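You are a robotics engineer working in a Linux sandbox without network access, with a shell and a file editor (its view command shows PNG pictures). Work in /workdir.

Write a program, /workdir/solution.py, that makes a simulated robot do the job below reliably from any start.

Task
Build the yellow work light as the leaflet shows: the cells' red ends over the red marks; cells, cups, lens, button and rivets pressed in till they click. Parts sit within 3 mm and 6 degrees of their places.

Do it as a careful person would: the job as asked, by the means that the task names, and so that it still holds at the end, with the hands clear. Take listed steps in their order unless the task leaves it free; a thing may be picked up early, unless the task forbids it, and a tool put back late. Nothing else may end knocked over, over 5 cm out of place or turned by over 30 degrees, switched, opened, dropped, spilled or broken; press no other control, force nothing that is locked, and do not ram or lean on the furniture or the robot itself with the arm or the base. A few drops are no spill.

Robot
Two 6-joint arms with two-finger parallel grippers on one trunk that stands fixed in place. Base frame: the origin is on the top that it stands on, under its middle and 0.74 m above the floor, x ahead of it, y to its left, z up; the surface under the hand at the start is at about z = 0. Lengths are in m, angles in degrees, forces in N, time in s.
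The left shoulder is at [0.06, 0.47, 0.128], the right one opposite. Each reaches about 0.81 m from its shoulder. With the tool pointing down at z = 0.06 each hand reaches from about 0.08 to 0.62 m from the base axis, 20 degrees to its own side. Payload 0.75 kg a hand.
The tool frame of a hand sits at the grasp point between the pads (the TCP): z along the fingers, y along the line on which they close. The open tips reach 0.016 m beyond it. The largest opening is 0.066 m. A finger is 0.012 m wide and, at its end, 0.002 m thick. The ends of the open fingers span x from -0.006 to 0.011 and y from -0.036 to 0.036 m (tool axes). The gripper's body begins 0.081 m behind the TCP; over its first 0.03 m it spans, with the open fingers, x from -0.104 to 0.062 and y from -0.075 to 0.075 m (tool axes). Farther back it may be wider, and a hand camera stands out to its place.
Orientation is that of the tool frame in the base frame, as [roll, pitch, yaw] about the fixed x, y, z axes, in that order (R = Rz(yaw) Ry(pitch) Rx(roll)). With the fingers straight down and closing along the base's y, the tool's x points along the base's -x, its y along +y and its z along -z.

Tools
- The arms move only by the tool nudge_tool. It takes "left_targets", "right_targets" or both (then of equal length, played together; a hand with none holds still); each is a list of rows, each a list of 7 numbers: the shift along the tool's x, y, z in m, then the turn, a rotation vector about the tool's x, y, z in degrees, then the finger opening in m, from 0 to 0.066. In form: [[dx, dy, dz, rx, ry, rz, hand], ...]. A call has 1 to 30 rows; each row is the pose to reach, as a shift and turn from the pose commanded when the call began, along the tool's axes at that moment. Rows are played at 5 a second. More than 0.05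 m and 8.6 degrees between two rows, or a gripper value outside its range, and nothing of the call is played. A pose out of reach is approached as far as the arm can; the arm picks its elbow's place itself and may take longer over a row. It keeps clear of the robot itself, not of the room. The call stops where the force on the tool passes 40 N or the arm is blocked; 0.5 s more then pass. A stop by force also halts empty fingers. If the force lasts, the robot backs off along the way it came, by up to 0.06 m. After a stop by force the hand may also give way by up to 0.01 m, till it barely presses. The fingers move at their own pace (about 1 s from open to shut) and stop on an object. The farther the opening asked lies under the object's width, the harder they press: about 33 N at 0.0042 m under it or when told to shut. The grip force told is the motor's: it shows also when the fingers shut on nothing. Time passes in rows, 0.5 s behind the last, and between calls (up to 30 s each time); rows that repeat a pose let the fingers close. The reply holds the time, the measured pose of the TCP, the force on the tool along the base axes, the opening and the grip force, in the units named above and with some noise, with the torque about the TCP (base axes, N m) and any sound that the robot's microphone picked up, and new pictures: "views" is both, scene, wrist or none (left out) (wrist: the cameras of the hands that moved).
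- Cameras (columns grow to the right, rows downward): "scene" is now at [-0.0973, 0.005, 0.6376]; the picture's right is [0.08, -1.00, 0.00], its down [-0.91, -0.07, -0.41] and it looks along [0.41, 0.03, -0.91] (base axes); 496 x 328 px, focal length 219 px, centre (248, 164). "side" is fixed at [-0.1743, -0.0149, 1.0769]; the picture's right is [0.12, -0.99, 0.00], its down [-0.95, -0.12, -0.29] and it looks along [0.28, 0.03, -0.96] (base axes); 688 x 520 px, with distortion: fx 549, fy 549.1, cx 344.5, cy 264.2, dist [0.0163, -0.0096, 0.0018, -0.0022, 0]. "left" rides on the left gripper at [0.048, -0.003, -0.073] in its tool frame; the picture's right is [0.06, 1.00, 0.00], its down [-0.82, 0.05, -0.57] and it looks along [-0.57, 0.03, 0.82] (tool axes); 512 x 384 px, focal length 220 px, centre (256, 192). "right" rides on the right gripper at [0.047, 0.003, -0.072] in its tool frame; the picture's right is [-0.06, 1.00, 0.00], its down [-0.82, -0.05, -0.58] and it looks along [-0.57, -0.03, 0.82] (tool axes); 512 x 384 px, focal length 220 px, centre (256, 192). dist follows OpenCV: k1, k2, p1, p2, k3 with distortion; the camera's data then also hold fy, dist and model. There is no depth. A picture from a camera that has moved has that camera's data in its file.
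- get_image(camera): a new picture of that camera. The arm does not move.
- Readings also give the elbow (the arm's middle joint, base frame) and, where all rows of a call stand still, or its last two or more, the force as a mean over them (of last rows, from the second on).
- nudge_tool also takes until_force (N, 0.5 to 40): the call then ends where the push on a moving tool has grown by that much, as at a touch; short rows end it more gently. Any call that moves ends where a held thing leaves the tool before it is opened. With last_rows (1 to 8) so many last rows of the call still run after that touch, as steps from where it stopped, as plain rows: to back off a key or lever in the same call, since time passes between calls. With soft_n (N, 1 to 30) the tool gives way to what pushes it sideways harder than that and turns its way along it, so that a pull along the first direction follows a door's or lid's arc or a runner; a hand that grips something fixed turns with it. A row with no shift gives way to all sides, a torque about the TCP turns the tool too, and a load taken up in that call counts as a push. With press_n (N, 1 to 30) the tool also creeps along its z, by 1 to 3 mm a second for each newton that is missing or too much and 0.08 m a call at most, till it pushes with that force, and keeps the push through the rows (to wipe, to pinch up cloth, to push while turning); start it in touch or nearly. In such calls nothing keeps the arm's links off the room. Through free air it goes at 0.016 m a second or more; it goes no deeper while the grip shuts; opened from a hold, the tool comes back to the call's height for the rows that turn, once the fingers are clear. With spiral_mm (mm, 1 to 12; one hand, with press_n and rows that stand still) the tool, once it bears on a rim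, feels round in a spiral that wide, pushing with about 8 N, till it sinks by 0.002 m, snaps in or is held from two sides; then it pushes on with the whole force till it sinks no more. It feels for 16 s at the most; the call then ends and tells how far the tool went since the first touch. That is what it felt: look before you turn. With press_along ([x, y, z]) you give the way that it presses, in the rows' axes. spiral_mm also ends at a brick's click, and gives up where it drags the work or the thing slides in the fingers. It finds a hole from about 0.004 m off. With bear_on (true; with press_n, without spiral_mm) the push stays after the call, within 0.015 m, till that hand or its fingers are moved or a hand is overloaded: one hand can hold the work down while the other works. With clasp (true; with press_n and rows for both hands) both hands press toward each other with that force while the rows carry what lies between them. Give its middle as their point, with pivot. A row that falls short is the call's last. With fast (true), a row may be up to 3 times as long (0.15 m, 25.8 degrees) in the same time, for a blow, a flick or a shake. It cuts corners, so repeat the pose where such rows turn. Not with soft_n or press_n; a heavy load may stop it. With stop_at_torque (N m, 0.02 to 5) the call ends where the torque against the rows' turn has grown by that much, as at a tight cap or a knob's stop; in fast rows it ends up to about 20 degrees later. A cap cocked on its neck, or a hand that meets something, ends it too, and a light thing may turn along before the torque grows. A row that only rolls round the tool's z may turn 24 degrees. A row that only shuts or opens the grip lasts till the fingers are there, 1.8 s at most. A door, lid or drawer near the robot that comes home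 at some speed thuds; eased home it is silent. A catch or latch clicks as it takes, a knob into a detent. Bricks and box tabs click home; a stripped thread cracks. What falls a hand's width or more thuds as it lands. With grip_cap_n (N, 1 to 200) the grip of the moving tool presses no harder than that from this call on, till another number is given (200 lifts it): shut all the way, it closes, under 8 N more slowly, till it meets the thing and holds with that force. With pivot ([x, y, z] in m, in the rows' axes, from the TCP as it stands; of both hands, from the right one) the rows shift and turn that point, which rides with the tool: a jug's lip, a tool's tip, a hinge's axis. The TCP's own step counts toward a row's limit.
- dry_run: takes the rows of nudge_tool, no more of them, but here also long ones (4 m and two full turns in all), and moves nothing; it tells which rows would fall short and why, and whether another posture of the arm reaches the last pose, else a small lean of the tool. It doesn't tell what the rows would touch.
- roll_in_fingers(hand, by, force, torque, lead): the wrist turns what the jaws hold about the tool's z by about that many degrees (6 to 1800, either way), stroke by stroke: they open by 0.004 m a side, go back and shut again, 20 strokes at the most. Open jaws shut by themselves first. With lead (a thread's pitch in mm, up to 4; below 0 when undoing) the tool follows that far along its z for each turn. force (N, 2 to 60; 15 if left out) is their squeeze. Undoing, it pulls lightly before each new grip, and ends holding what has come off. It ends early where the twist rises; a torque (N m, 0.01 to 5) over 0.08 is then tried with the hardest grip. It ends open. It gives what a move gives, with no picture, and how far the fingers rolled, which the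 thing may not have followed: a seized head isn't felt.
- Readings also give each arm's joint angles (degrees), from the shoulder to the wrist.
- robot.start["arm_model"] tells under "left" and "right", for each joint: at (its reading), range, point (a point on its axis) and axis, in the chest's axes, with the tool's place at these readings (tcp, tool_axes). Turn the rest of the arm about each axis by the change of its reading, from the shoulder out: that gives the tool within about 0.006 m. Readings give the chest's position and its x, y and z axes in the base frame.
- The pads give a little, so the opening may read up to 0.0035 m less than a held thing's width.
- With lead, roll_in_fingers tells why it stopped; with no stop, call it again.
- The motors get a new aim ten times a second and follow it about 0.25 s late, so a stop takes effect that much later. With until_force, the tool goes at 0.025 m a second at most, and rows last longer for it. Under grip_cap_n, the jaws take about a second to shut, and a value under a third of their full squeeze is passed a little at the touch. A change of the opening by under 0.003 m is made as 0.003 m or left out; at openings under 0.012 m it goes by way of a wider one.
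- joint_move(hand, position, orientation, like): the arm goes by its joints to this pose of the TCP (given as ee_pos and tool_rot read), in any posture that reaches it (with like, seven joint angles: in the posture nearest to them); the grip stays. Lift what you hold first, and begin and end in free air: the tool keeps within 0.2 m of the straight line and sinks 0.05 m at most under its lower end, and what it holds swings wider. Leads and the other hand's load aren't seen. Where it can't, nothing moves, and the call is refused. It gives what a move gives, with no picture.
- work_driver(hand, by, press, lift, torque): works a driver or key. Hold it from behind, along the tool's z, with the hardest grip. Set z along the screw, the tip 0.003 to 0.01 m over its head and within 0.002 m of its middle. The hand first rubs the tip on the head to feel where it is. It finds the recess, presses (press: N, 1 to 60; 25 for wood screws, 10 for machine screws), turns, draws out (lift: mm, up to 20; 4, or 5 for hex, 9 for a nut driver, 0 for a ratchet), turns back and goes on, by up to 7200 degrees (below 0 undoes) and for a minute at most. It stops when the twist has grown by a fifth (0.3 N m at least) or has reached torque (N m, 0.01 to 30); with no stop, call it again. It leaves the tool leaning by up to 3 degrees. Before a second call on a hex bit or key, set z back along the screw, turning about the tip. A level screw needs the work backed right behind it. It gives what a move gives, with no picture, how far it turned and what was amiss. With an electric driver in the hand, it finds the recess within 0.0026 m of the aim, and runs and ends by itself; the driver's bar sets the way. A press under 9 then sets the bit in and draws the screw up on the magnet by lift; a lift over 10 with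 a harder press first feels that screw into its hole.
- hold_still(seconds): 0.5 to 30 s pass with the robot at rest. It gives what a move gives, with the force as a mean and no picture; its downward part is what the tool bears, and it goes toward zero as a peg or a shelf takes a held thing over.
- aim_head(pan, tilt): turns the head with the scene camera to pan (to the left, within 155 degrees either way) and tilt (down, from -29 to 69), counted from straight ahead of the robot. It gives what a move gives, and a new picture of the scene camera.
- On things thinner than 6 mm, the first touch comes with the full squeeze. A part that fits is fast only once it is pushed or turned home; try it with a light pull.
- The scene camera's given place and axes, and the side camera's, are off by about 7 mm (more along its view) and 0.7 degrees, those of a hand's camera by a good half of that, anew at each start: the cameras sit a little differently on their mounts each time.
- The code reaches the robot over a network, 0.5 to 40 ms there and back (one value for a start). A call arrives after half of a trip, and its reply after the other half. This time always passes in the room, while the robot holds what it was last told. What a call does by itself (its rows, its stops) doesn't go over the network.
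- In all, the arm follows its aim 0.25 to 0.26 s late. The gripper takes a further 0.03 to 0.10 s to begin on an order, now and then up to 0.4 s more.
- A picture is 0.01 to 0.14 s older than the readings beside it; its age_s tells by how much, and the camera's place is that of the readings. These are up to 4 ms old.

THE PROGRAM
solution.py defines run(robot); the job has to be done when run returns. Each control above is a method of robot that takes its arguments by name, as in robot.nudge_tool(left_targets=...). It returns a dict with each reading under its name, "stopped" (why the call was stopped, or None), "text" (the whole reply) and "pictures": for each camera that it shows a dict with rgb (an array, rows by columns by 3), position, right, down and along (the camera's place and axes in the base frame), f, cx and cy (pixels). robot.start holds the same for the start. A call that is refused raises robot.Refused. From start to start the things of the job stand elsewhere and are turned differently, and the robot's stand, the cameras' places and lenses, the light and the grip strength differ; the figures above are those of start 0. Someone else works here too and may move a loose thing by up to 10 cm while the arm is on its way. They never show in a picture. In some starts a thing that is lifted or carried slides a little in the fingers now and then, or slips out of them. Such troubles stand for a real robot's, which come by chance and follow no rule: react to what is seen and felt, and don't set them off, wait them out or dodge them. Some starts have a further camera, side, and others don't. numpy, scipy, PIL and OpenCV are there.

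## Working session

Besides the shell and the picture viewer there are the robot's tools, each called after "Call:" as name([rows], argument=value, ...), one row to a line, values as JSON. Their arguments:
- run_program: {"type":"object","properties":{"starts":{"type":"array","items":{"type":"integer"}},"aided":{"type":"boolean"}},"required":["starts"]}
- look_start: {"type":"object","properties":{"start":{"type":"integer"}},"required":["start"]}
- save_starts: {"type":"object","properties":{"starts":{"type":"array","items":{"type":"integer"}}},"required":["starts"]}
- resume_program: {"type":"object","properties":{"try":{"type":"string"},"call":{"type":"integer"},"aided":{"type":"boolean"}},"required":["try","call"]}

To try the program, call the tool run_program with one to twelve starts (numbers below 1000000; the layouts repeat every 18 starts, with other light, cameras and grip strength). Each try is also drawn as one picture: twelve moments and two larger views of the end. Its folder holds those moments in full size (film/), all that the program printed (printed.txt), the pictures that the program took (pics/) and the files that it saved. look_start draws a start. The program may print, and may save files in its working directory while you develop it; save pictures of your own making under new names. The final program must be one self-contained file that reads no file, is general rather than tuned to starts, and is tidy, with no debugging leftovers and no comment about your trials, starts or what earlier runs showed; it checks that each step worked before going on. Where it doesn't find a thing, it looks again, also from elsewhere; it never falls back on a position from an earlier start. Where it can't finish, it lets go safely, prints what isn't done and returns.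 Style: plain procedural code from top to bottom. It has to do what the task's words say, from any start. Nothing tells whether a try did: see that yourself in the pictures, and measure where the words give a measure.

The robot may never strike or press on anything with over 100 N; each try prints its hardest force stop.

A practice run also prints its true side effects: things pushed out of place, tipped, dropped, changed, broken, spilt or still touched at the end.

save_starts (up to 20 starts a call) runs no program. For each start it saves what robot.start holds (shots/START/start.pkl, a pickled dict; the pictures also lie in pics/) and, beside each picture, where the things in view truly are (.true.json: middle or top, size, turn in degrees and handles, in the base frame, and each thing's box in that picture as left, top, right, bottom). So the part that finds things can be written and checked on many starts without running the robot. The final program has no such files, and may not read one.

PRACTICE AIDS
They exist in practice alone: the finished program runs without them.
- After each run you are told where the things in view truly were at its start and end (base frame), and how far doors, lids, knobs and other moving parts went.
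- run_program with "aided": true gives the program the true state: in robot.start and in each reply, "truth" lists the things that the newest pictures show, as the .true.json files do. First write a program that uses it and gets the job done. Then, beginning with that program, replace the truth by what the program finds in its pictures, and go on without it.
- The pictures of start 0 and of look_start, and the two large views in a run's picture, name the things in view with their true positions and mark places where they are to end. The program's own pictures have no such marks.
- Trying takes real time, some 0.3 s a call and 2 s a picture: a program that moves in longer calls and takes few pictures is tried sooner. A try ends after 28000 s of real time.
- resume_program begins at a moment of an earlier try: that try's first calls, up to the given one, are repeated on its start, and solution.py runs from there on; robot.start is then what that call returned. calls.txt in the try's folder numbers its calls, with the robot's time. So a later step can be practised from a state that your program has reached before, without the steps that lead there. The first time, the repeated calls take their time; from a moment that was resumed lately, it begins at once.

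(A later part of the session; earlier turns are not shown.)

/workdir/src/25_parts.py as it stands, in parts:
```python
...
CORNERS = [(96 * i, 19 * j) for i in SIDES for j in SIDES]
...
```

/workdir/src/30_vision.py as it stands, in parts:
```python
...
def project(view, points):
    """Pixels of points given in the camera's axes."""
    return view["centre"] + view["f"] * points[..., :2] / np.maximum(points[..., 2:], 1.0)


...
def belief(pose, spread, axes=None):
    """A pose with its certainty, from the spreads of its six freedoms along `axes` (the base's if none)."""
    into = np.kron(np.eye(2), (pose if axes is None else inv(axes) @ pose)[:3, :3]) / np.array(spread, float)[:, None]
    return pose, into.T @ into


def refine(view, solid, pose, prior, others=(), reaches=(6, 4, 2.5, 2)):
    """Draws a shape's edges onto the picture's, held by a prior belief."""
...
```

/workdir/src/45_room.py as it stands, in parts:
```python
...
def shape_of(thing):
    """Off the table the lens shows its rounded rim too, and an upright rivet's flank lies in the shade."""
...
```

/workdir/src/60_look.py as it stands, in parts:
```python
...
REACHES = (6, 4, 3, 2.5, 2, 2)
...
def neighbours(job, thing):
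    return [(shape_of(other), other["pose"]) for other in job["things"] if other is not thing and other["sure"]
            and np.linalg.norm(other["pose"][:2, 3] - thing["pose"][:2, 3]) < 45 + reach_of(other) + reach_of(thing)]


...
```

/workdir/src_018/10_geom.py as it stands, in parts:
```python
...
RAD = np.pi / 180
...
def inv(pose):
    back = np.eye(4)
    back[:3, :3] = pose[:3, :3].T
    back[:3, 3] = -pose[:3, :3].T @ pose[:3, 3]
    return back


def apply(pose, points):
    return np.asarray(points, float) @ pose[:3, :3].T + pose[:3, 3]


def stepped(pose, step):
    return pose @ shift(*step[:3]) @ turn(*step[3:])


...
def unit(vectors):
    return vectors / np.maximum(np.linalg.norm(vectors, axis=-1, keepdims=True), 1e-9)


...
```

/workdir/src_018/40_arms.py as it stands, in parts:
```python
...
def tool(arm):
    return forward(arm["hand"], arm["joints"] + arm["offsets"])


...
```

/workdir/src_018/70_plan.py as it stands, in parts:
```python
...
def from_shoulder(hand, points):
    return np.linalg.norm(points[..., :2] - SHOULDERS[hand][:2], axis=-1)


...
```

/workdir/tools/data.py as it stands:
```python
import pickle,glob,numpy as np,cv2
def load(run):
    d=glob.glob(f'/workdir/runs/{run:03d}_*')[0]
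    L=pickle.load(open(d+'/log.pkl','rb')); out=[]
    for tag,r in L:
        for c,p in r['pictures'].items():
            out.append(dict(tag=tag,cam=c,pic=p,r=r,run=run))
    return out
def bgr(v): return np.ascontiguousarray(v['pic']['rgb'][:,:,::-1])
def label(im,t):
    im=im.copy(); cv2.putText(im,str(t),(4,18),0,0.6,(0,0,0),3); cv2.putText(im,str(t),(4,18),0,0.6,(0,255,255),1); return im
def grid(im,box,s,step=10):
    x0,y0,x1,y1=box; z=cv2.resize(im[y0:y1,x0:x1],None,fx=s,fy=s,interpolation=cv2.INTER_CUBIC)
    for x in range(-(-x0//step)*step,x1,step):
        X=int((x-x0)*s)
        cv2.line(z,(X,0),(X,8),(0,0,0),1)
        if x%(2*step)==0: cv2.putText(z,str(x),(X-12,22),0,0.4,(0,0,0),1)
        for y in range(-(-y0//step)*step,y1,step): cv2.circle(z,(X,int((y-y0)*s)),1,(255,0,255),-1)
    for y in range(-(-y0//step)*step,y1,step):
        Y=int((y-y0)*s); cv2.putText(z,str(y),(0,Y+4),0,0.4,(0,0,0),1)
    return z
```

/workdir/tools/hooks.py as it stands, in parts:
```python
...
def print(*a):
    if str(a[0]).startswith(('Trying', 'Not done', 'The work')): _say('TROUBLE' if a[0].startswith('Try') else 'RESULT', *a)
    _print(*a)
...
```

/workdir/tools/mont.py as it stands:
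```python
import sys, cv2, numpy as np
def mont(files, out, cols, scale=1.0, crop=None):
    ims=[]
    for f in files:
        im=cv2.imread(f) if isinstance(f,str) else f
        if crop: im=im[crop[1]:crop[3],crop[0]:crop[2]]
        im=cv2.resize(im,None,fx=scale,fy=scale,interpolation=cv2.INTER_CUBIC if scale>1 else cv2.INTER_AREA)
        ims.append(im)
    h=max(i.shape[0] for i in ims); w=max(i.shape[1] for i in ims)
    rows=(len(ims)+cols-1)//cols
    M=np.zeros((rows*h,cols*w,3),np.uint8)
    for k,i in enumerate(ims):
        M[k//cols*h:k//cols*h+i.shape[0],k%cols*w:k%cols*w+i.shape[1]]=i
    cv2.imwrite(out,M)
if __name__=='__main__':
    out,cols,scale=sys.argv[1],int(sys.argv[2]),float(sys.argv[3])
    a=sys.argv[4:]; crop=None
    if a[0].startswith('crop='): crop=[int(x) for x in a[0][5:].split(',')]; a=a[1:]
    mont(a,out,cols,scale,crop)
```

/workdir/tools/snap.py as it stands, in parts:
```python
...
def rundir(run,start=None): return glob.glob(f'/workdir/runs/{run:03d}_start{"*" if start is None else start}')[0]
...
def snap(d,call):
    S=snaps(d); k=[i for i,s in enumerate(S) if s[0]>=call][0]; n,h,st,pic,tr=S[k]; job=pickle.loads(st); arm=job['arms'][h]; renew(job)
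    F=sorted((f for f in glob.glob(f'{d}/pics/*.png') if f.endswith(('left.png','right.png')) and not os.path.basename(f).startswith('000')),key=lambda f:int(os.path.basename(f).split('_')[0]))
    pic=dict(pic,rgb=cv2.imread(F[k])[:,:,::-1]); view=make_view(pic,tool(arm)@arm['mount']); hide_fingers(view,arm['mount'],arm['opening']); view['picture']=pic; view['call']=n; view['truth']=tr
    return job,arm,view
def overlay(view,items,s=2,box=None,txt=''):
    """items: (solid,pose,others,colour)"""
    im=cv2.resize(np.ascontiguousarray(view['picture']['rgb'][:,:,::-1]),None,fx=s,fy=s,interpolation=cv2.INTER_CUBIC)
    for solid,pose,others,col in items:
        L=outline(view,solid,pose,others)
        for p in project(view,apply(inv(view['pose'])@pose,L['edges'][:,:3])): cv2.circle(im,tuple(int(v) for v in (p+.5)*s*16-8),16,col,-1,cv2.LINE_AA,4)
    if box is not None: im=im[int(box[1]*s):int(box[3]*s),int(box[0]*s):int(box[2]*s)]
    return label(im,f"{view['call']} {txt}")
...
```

```bash
cd /workdir && rm v/hold_cup.pkl v/hold_rivet.pkl v/hold_button.pkl; cat > /tmp/rv.py <<'EOF'
import sys; A=sys.argv[1:]; sys.argv=['x']
exec(open('/workdir/tools/snap.py').read().split("if __name__")[0])
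import re
ims=[]
run=int(A[0])
for st in map(int,A[1:]):
    d=rundir(run,st); L=open(d+'/trace.txt').read().split('\n'); step=-1
    for i,l in enumerate(L):
        if ' STEP ' in l: step=int(l.split()[3])
        if step>=11 and '  track ' in l and '  hold ' in L[i-1]:
            c=int(l.split()[0]); tr=np.array(re.search(r'\[(.*)\]',l).group(1).split(),float)
            sk=[m for m in L[i:i+4] if '  sink ' in m]
            if not sk: continue
            last=sk[0].split(' miss')[0].split()[-1]; z=float(last.split(',')[2].split('/')[0])
            job,arm,view=snap(d,c); B=job['back']['pose']; B2=stepped(B,tr); x,y=CORNERS[step-11]
            a=np.linspace(0,6.283,16,endpoint=False); ring=np.c_[x+2.8*np.cos(a),y+2.8*np.sin(a),47.7+0*a]
            P=[project(view,apply(inv(view['pose'])@b,ring)) for b in (B,B2)]
            w=22; s=6; p=P[1].mean(0).round().astype(int)
            im=cv2.resize(np.ascontiguousarray(view['picture']['rgb'][:,:,::-1]),None,fx=s,fy=s,interpolation=cv2.INTER_CUBIC)
            im=np.uint8(255*(im/255.)**0.6)
            for Q,col in zip(P,((255,0,0),(0,0,255))):
                for q in Q: cv2.circle(im,tuple(int(v) for v in (q+.5)*s*16-8),16,col,-1,cv2.LINE_AA,4)
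            im=im[max(0,(p[1]-w-8))*s:(max(0,p[1]-w-8)+2*w)*s,(p[0]-w)*s:(p[0]+w)*s]
            lean=np.degrees(np.arccos(-tool(arm)[2,2]))
            ims.append(label(im,f"{st}:{c} r{step-11} {'ok' if z<5 else 'MISS'} l{lean:.0f}"))
mont(ims,'/workdir/v/a.png',6)
EOF
python3 /tmp/rv.py 18 46 47 50 51 52
```

```text
(no output)
```

View /workdir/v/a.png

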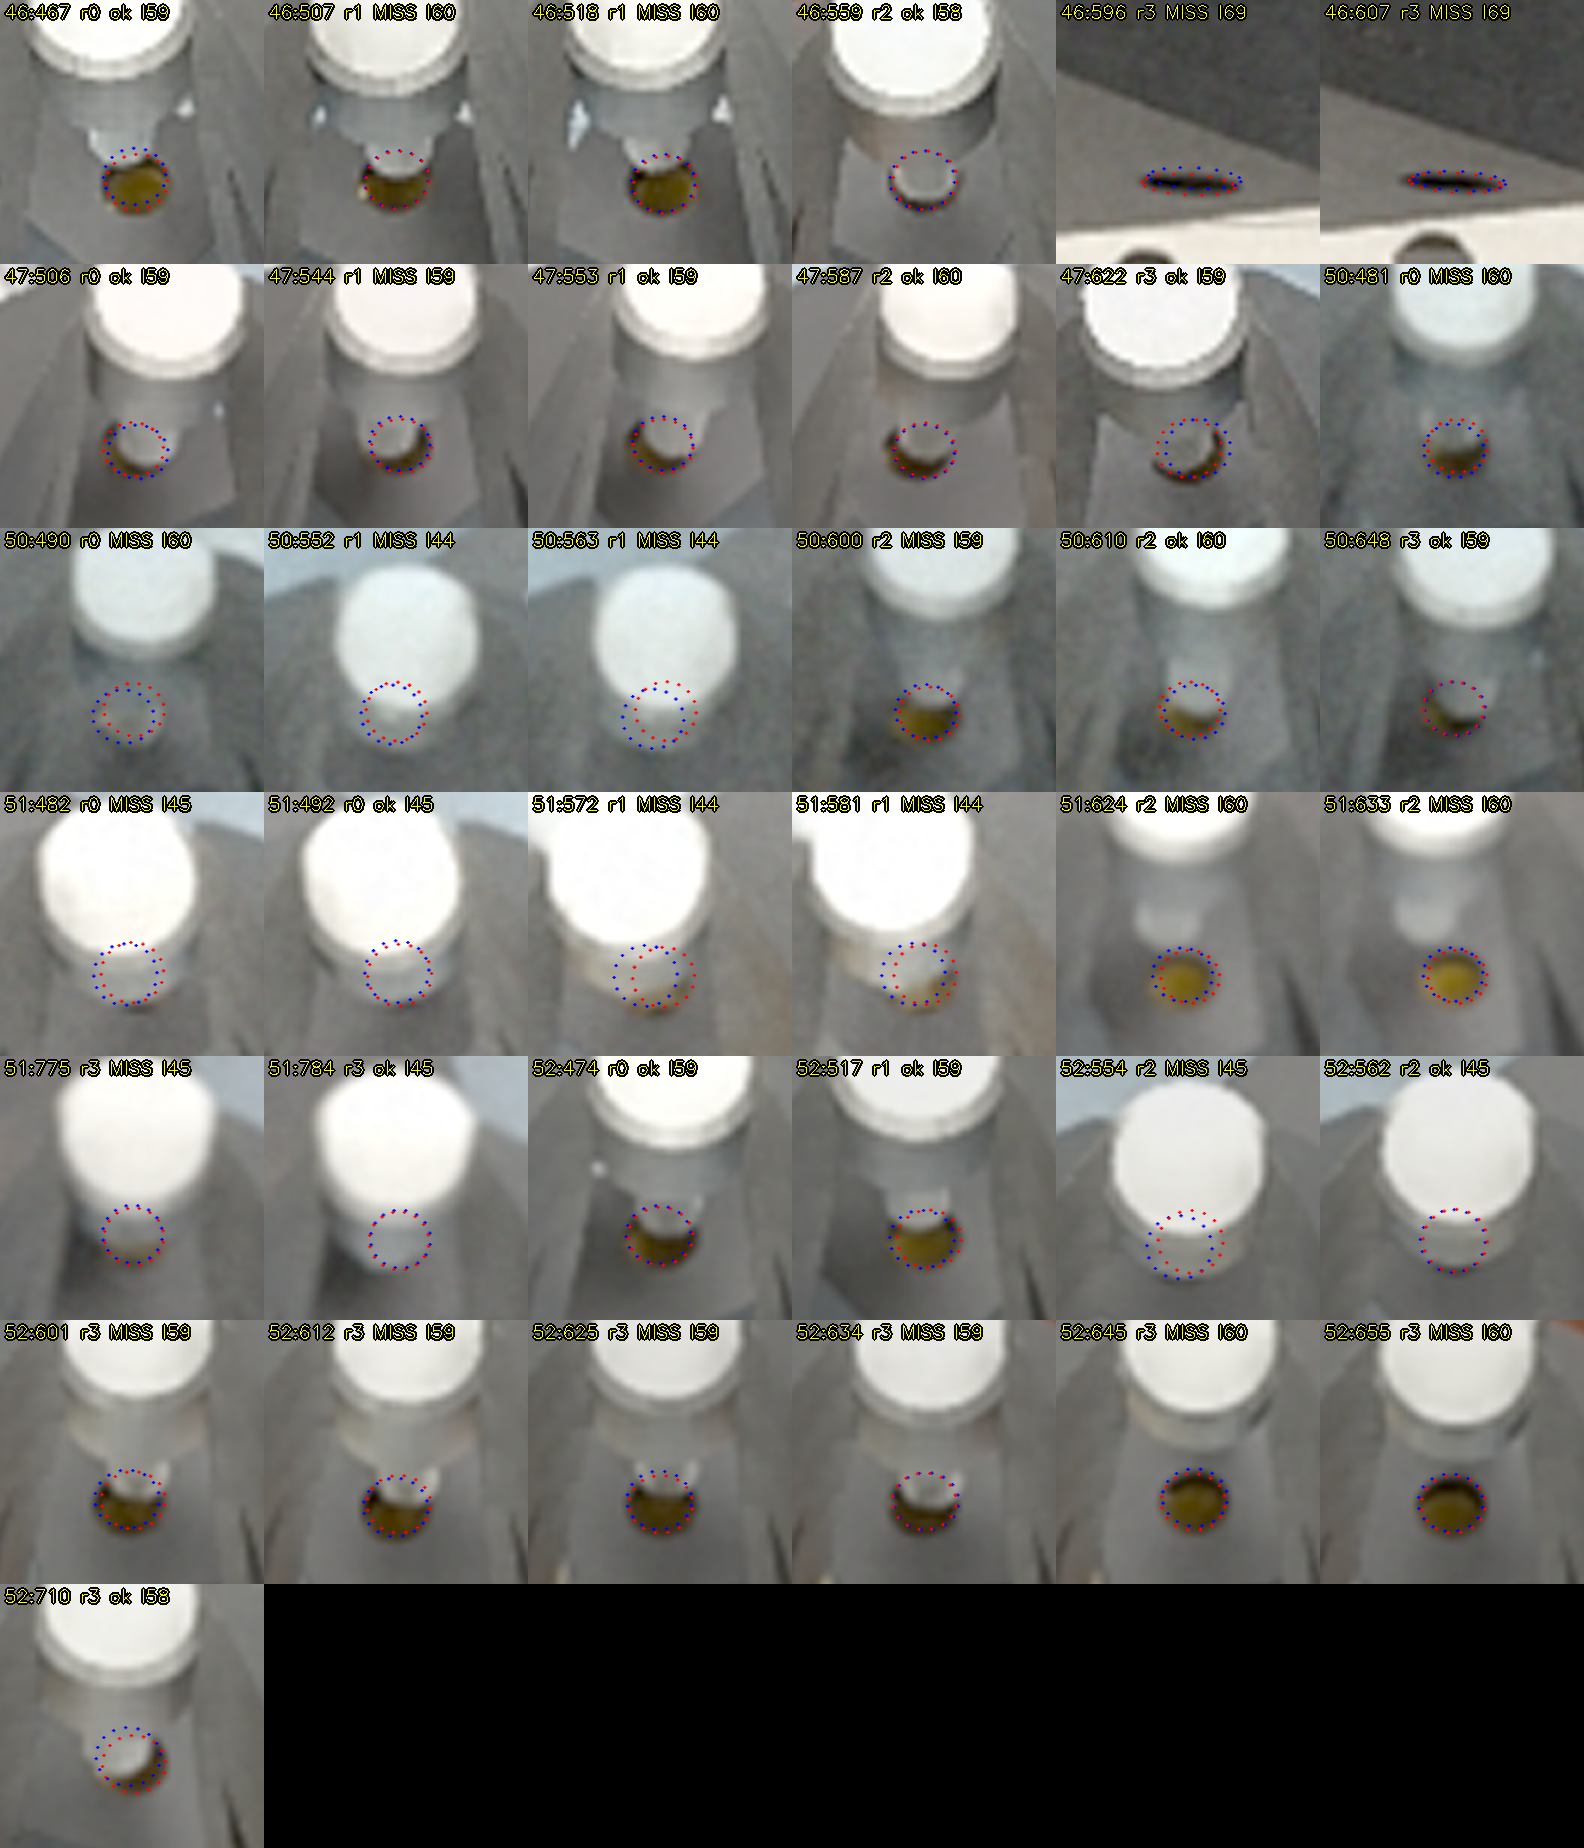

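```bash
cd /workdir && cat > /tmp/rv2.py <<'EOF'
import sys; A=sys.argv[1:]; sys.argv=['x']
exec(open('/workdir/tools/snap.py').read().split("if __name__")[0])
import re
run=int(A[0])
for st in map(int,A[1:]):
    d=rundir(run,st); L=open(d+'/trace.txt').read().split('\n'); step=-1
    for i,l in enumerate(L):
        if ' STEP ' in l: step=int(l.split()[3])
        if step>=11 and '  track ' in l and '  hold ' in L[i-1]:
            c=int(l.split()[0]); tr=np.array(re.search(r'\[(.*)\]',l).group(1).split(),float)
            sk=[(j,m) for j,m in enumerate(L[i:i+4]) if '  sink ' in m]
            if not sk: continue
            job,arm,view=snap(d,c); T=tool(arm); f=unit(T[:2,2]); R=np.array([f,[-f[1],f[0]]]); lean=np.degrees(np.arccos(-T[2,2]))
            al=np.array(re.findall(r'to \[([^\]]*)\]',L[i+1])[0].split(),float)
            pts=[np.array(re.split('[,/]',p),float) for p in sk[0][1].split(' sink ')[1].split(' miss')[0].split()]
            s=' '.join('%.1f,%.1f,%.1f/%.0f'%(*(R@p[:2]),p[2],p[3]) for p in pts)
            fe=[m for m in L[i+sk[0][0]:i+sk[0][0]+4] if 'feel moved' in m]; e=''
            if fe: v=np.array(re.findall(r'\[([^\]]*)\]',fe[0])[0].split(),float); e='feel %.1f,%.1f,%.1f'%(*(R@v[:2]),v[2])
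            print(f"{st}:{c} r{step-11} l{lean:.0f} reach{from_shoulder(arm['hand'],T[:3,3]):.0f}",'ok  ' if pts[-1][2]<5 else 'MISS','al %.1f,%.1f,%.1f |'%(*(R@al[:2]),al[2]),s,e)
EOF
python3 /tmp/rv2.py 18 44 45 46 47 50 51 52 53 55
```

```text
44:505 r0 l59 reach544 ok   al -0.1,0.1,0.1 | -0.5,0.5,10.3/4 -0.6,0.2,8.3/8 -1.8,0.8,1.6/4 -1.8,0.8,-0.1/4 
44:547 r1 l59 reach582 ok   al -0.4,-0.6,2.1 | -0.5,-0.1,10.2/4 0.2,0.8,5.6/4 0.3,0.5,0.5/4 
44:589 r2 l60 reach512 ok   al -0.5,0.3,-1.4 | -1.0,0.2,7.6/4 -0.6,-0.2,2.4/4 -0.4,0.1,2.0/8 
44:631 r3 l59 reach389 ok   al -0.3,-0.5,-0.1 | -0.8,-0.1,9.4/5 -0.1,0.0,2.4/6 -0.1,0.4,1.1/8 -0.2,0.5,1.0/11 
45:807 r0 l59 reach481 MISS al -0.0,-0.7,-0.7 | 0.8,0.4,11.2/7 1.6,0.4,11.1/12 
45:816 r0 l59 reach482 ok   al 0.3,-0.3,0.4 | -0.5,-1.0,8.7/4 -0.2,-0.5,2.6/6 -0.2,-0.8,-0.3/4 
45:853 r1 l70 reach493 MISS al -0.1,0.4,-1.6 | -0.4,0.2,9.3/6 -0.4,0.6,9.2/11 
45:862 r1 l69 reach494 MISS al 0.0,-0.5,-1.3 | -1.1,-0.3,6.1/4 -1.3,-0.1,5.6/11 feel -0.4,-0.3,-5.9
45:903 r2 l60 reach277 ok   al -0.5,-0.2,0.8 | 0.2,0.6,8.8/4 0.5,0.1,2.5/6 0.3,0.1,0.4/6 
45:937 r3 l69 reach681 ok   al -0.9,-0.1,-1.3 | -1.0,0.2,6.0/4 -1.0,0.5,0.7/4 
46:467 r0 l59 reach392 ok   al -0.3,-0.1,-0.6 | 0.4,-0.5,8.5/6 -0.2,-0.3,2.6/5 0.2,0.2,-0.7/5 
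46:507 r1 l60 reach428 MISS al 0.1,0.4,0.0 | 0.1,0.5,11.6/8 0.4,1.8,11.3/10 
46:518 r1 l60 reach430 MISS al 0.1,-0.3,-0.2 | -0.2,0.6,11.0/7 0.7,2.7,11.4/11 feel 1.5,1.9,-11.7
46:559 r2 l58 reach519 ok   al -0.3,0.6,-0.7 | 0.1,0.7,8.9/4 0.5,0.7,1.9/5 0.6,0.4,0.4/4 
46:596 r3 l69 reach522 MISS al -0.3,-0.1,-0.5 | 0.2,0.4,9.5/4 0.4,0.0,5.5/7 0.6,-0.1,5.4/11 
46:607 r3 l69 reach522 MISS al 0.2,-1.2,1.5 | -0.1,0.2,9.9/4 0.1,-0.3,9.2/9 0.8,-0.9,9.0/12 feel -2.0,0.1,-9.5
47:506 r0 l59 reach423 ok   al 0.2,-0.6,0.5 | 0.9,0.4,9.5/4 0.3,0.7,2.8/5 0.1,0.4,-0.1/5 
47:544 r1 l59 reach387 MISS al 0.0,-0.4,-1.0 | 0.7,-1.0,11.2/8 2.5,-1.1,10.9/14 
47:553 r1 l59 reach389 ok   al 0.3,0.7,-0.3 | 0.6,1.6,9.3/6 0.6,1.5,2.8/4 0.5,1.4,0.4/5 
47:587 r2 l60 reach543 ok   al -0.3,0.1,0.4 | -0.6,0.5,8.8/4 -0.9,0.6,3.3/4 -0.9,0.6,0.2/4 
47:622 r3 l59 reach565 ok   al -0.1,-0.3,0.9 | -0.4,-0.2,8.9/4 -0.3,-0.1,2.7/3 -0.3,0.0,-0.8/4 
50:481 r0 l60 reach514 MISS al -0.3,-0.2,-0.8 | -0.1,0.0,13.2/9 -0.3,0.7,12.9/11 
50:490 r0 l60 reach513 MISS al 0.4,-0.0,-0.8 | 0.5,0.6,13.6/8 feel -1.6,-0.1,-12.2
50:552 r1 l44 reach548 MISS al -0.1,-0.1,1.7 | 0.1,0.6,13.8/7 -0.0,1.2,13.6/10 
50:563 r1 l44 reach548 MISS al 0.2,0.1,-0.3 | 0.1,0.3,14.4/11 feel -2.7,1.5,-12.4
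50:600 r2 l59 reach390 MISS al -0.6,0.1,-0.1 | 1.2,-0.3,11.9/8 2.8,-0.5,11.4/14 
50:610 r2 l60 reach392 ok   al 0.4,-0.1,-0.0 | 0.0,0.1,8.8/5 0.5,0.2,3.0/5 -0.5,0.1,-0.2/5 
50:648 r3 l59 reach428 ok   al 0.4,-0.4,0.2 | -0.0,0.7,9.2/4 0.4,-1.1,8.0/11 1.0,-2.3,6.9/4 0.3,-1.7,0.5/6 
51:482 r0 l45 reach525 MISS al -0.5,-0.3,0.0 | 0.1,0.8,9.0/4 0.5,0.1,6.1/8 1.1,-1.1,5.9/12 
51:492 r0 l45 reach526 ok   al -0.4,0.3,-2.3 | 0.4,-0.3,6.9/5 -0.2,-0.1,0.2/5 
51:572 r1 l44 reach487 MISS al -0.2,0.4,-1.0 | 0.7,-0.5,12.6/9 1.6,-0.8,12.1/13 
51:581 r1 l44 reach489 MISS al 0.4,-0.7,0.8 | 0.8,-0.1,11.9/7 2.5,-0.5,11.8/11 feel 0.4,-0.2,-9.0
51:624 r2 l60 reach382 MISS al 0.1,0.5,0.1 | 1.8,-0.6,12.9/9 3.5,-1.0,12.9/13 
51:633 r2 l60 reach383 MISS al 0.4,-0.5,-0.4 | 0.6,-1.2,12.1/10 1.9,-1.3,11.9/15 feel -1.0,1.2,-11.9
51:775 r3 l45 reach415 MISS al 0.3,0.1,0.4 | 1.1,-0.3,12.5/10 1.7,-1.0,12.0/15 
51:784 r3 l45 reach415 ok   al 0.3,-0.6,-0.0 | -0.1,0.4,8.6/5 0.1,0.4,3.6/4 0.2,0.3,0.8/6 
52:474 r0 l59 reach422 ok   al -0.1,0.8,0.3 | 0.1,0.4,9.8/5 -0.4,-0.9,3.4/5 -0.1,-0.8,0.4/7 
52:517 r1 l59 reach388 ok   al -0.1,0.1,-0.3 | -0.2,0.2,9.5/6 -0.4,-0.0,2.2/6 -0.5,0.2,1.1/5 -0.7,-0.0,0.2/8 
52:554 r2 l45 reach545 MISS al 0.3,-0.4,-0.6 | 0.2,0.3,13.7/8 
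52:562 r2 l45 reach546 ok   al -0.1,-0.5,-1.4 | -0.4,0.1,6.7/2 -0.7,0.3,3.1/3 -0.6,0.2,1.6/5 -0.4,0.3,1.6/6 
52:601 r3 l59 reach513 MISS al -0.1,-0.2,0.1 | 1.1,0.9,13.9/10 1.3,1.2,13.8/11 
52:612 r3 l59 reach513 MISS al 0.4,0.7,-0.5 | 0.9,1.3,14.4/8 feel 0.6,-5.1,-1.1
52:625 r3 l59 reach513 MISS al 0.1,0.3,-0.5 | 0.1,1.4,13.9/9 0.3,1.7,13.9/10 
52:634 r3 l59 reach513 MISS al 0.0,-0.2,-1.2 | 0.8,1.3,13.2/8 feel -4.0,0.8,-3.3
52:645 r3 l60 reach515 MISS al -0.1,0.5,1.6 | 0.1,0.1,11.8/5 0.5,1.0,11.8/10 
52:655 r3 l60 reach516 MISS al -0.4,-0.3,-0.0 | 0.1,0.9,12.2/6 0.5,1.8,12.2/11 feel -4.4,1.2,-7.1
52:710 r3 l58 reach512 ok   al 0.1,0.5,0.4 | -1.2,-0.0,8.5/3 -0.6,-0.3,1.8/4 -0.3,0.2,0.2/4 
53:598 r0 l59 reach481 ok   al 0.1,0.6,0.2 | -0.1,0.9,9.3/4 -0.3,0.3,3.9/4 -0.1,0.3,-0.5/5 
53:638 r1 l59 reach537 ok   al -0.6,0.3,-1.0 | 0.6,0.6,5.3/4 0.7,-0.1,1.1/3 0.7,0.1,0.5/4 
53:698 r2 l59 reach517 ok   al 0.2,0.7,0.5 | -0.8,-0.2,8.9/4 -0.1,0.1,3.0/6 -0.7,0.2,-0.2/5 
53:740 r3 l59 reach380 MISS al -0.5,0.1,-1.6 | 0.8,1.2,10.0/9 2.0,1.3,9.5/15 
53:751 r3 l59 reach380 ok   al 0.2,-0.1,0.6 | -0.1,-0.3,9.4/6 0.5,0.2,5.2/6 0.7,0.3,-0.2/6 
55:407 r0 l70 reach324 ok   al -0.7,-0.1,-0.7 | -0.2,0.7,8.3/4 0.2,-0.1,2.5/4 -0.1,0.2,0.0/4 
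55:439 r1 l69 reach343 ok   al 0.2,0.1,-0.2 | 0.4,-0.3,9.1/4 -0.3,0.1,2.4/3 -0.4,0.3,0.6/4 
55:478 r2 l45 reach510 ok   al -0.3,-0.1,-0.2 | -0.8,-0.1,7.8/4 -0.3,0.1,2.4/5 -0.2,0.5,-0.4/5 
55:515 r3 l60 reach528 ok   al -0.1,0.0,0.8 | -0.4,-0.0,8.5/3 -0.8,0.2,2.1/3 -0.8,0.3,0.7/4 
```

```bash
cd /workdir && cat > /tmp/rv3.py <<'EOF'
import sys; A=sys.argv[1:]; sys.argv=['x']
exec(open('/workdir/tools/snap.py').read().split("if __name__")[0])
import re
ims=[]
for st,c,stall in [(45,807,11.1),(46,507,11.3),(47,544,10.9),(50,481,12.9),(50,552,13.6),(50,600,11.4),(51,572,12.1),(51,624,12.9),(51,775,12.0),(52,554,13.7),(52,601,13.8),(53,740,9.5)]:
    d=rundir(18,st); L=open(d+'/trace.txt').read().split('\n')
    i=[i for i,l in enumerate(L) if l.split()[:1]==[str(c)] and ' track ' in l][0]; tr=np.array(re.search(r'\[(.*)\]',L[i]).group(1).split(),float)
    step=[int(l.split()[3]) for l in L[:i] if ' STEP ' in l][-1]; cs=[int(l.split()[0]) for l in L[:i] if '  sight ' in l][-1]
    job,arm,view=snap(d,c); b=job['back']; B=stepped(b['pose'],tr); H=np.r_[CORNERS[step-11],47.7]; z0=apply(B,H)[2]
    out=[]
    for cc in (cs,c):
        job,arm,view=snap(d,cc); b=job['back']
        f=refine(view,shape_of(b),B,belief(B,(5,5,5,0.7,0.7,2)),neighbours(job,b),REACHES)
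        C=np.linalg.inv(f['certainty']/8+belief(B,(5,5,5,0.7,0.7,2))[1]); lev=np.c_[np.eye(3),np.cross(np.eye(3),H).T*RAD][2]
        out.append('%.1f±%.1f (s%.2f n%.0f)'%(apply(f['pose'],H)[2]-z0,np.sqrt(lev@C@lev),f['score'],f['count']))
        if st in (50,52) and c!=600: ims.append(overlay(view,[(shape_of(b),f['pose'],neighbours(job,b),(0,0,255))],1.5,(0,0,512,330),str(st)))
    print(st,c,'used z %.1f'%(z0-47.7),'true-used %.1f'%(stall-10),'free fits',out)
mont(ims,'/workdir/v/a.png',2)
EOF
python3 /tmp/rv3.py
```

```text
45 807 used z -1.1 true-used 1.1 free fits ['0.6±1.7 (s0.75 n219)', '-0.4±1.2 (s0.70 n239)']
46 507 used z -1.2 true-used 1.3 free fits ['0.1±1.8 (s0.71 n205)', '-0.3±1.0 (s0.70 n231)']
47 544 used z -0.6 true-used 0.9 free fits ['1.8±1.7 (s0.87 n403)', '-0.1±0.9 (s0.80 n425)']
50 481 used z -1.1 true-used 2.9 free fits ['0.9±1.8 (s0.77 n153)', '0.0±0.8 (s0.83 n395)']
50 552 used z -0.7 true-used 3.6 free fits ['0.3±1.6 (s0.79 n286)', '0.4±1.1 (s0.74 n218)']
50 600 used z -2.1 true-used 1.4 free fits ['0.9±1.7 (s0.73 n191)', '-0.4±0.9 (s0.83 n422)']
51 572 used z -2.2 true-used 2.1 free fits ['2.4±1.4 (s0.85 n251)', '0.8±1.1 (s0.73 n168)']
51 624 used z -1.7 true-used 2.9 free fits ['2.0±1.9 (s0.82 n317)', '-0.5±0.9 (s0.79 n360)']
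51 775 used z -1.4 true-used 2.0 free fits ['-0.0±1.3 (s0.75 n176)', '0.1±1.0 (s0.71 n150)']
52 554 used z -1.0 true-used 3.7 free fits ['1.1±1.6 (s0.71 n301)', '-0.6±1.1 (s0.76 n186)']
52 601 used z -1.6 true-used 3.8 free fits ['-1.2±1.4 (s0.77 n319)', '-0.7±0.8 (s0.78 n400)']
53 740 used z 0.2 true-used -0.5 free fits ['0.8±1.6 (s0.65 n199)', '-0.4±0.8 (s0.84 n373)']
```

View /workdir/v/a.png

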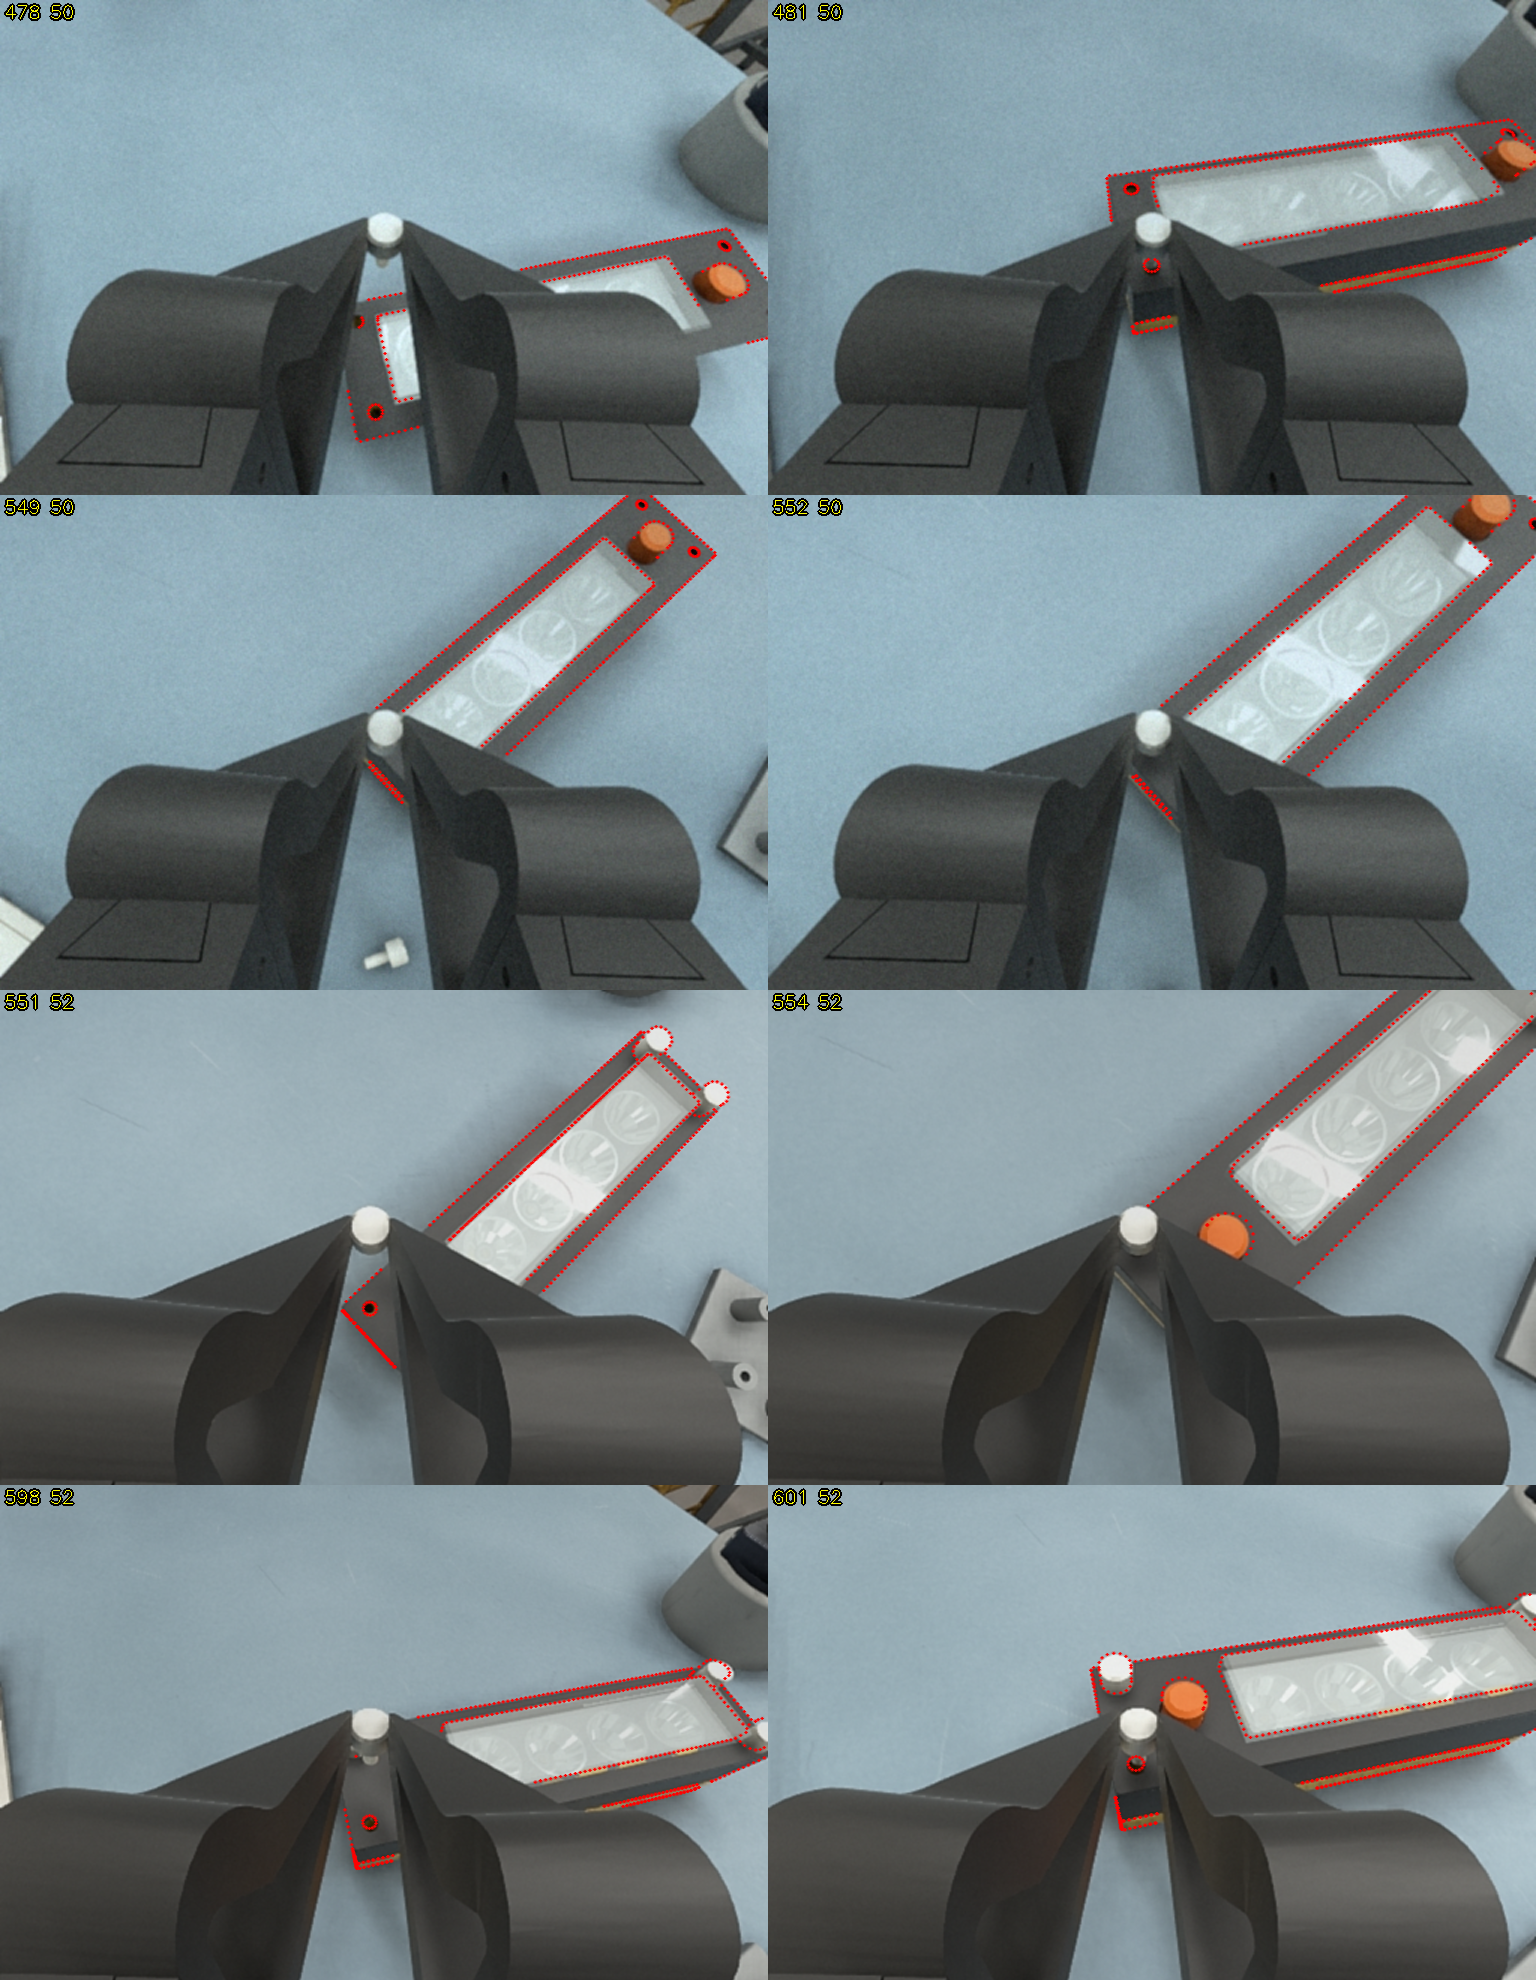

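```bash
cd /workdir && cat > /tmp/lz.py <<'EOF'
import sys; A=sys.argv[1:]; sys.argv=['x']
exec(open('/workdir/tools/snap.py').read().split("if __name__")[0])
import re
for st in (44,45,46,47,50,51,52,53,55):
    L=open(rundir(18,st)+'/trace.txt').read().split('\n'); step=-1; out={}
    for i,l in enumerate(L):
        if ' STEP ' in l: step=int(l.split()[3])
        if '  sight ' in l and 'fit back' in L[i-1]:
            z=float(re.findall(r'\[([^\]]*)\]',L[i-1])[1].split()[2]); t=[m for m in L[i:i+3] if ' track ' in m]
            if t and step not in out: out[step]='%.1f%+.1f'%(z,float(re.findall(r'\[([^\]]*)\]',t[0])[0].split()[2]))
    print(st,' '.join('%9s'%out.get(k,'') for k in range(15)))
EOF
python3 /tmp/lz.py; python3 - <<'EOF'
import sys; sys.argv=['x']
exec(open('/workdir/tools/snap.py').read().split("if __name__")[0])
job,arm,view=snap(rundir(18,52),601); b=job['back']
B=stepped(b['pose'],[0,0,0,0,0,0]); f=refine(view,shape_of(b),B,belief(B,(5,5,5,0.7,0.7,2)),(),REACHES)
im=overlay(view,[(shape_of(b),f['pose'],(),(0,0,255))],5,(190,110,512,260))
job,arm,view=snap(rundir(18,52),554); b=job['back']
B=b['pose']; f=refine(view,shape_of(b),B,belief(B,(5,5,5,0.7,0.7,2)),(),REACHES)
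im2=overlay(view,[(shape_of(b),f['pose'],(),(0,0,255))],5,(190,60,512,240))
cv2.imwrite('/workdir/v/a.png',np.vstack([im,im2]))
EOF
```

```text
44   0.1-0.4  -0.1-0.2  -0.7+0.0  -0.5-0.2  -0.5-0.1  -0.4-0.6  -0.5-0.3   0.4-0.5   0.0+0.0  -0.9-0.5  -0.9+0.1   0.0-0.1   0.4-0.2  -0.0-1.2          
45  -0.2-0.2  -0.2+0.0   0.3-0.1  -0.2+0.1  -0.1-0.0  -0.1+0.2  -0.3+0.1  -0.1+0.0   0.4+0.0  -1.1-0.4  -0.2-0.3  -1.1-0.5  -0.7-0.1   0.1-0.4  -0.3-0.4
46  -0.3-0.2   0.0-0.3  -0.4-0.1  -0.9+0.2  -0.6-0.2   0.0-0.7  -0.4-0.1  -0.5-0.3  -0.3+0.0  -0.7-0.3  -0.8-0.2  -0.2-0.7  -0.8-0.2  -0.1-0.1  -0.5+0.4
47   0.2-0.3   0.0-0.2  -0.3-0.3   0.1+0.8   0.6+0.1   0.7-0.1  -0.6-0.3   0.1+0.1  -0.6+0.0  -0.5-0.3  -0.8-0.4  -1.0-0.3  -1.2-0.4  -0.6+0.7  -1.3-0.2
50  -0.3-0.1  -0.1-0.1  -0.2-0.2  -0.6-0.1  -0.2-0.3  -0.1-0.5  -0.8+0.1  -0.6+0.0  -0.2+0.0  -0.8+0.1  -0.8-0.0  -0.8-0.4  -0.6-0.2  -2.0-0.9  -1.7-0.7
51   0.0-0.2   0.1-0.3   0.2-0.4  -0.3+0.4   0.4-0.6  -0.3-0.3  -0.1-0.1  -0.1-0.5  -1.5+0.0  -0.9-0.6  -0.7-0.1   1.2-1.2   0.1-2.0  -0.6-1.7  -1.3-0.4
52   1.3-0.2   0.8-0.1   0.3-0.4  -0.4-0.4  -0.1-0.4  -0.0-0.3   0.3-0.4   0.2-0.8  -0.8+0.0  -0.5-0.4  -0.6-0.0  -0.2-0.3  -0.7-0.1  -0.5-0.8  -0.7-0.8
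53   0.2-0.1  -0.0-0.1  -0.3-0.3   0.1-0.2  -0.2-0.3   0.5-0.2   0.4+0.1   0.3-0.2  -0.1+0.0  -0.5-0.3  -0.8-0.2   0.5-0.1  -0.6-1.3   0.1-0.6   0.0-0.2
55   0.1+0.1  -0.0+0.3   0.2+0.5  -1.2-0.2  -1.5-0.5  -1.4-0.5  -1.3-0.4  -1.5-0.2  -1.0+0.0  -0.4-0.6  -0.9-0.5  -0.4+0.0  -0.7-0.8   0.2-0.6  -0.2+0.9
```

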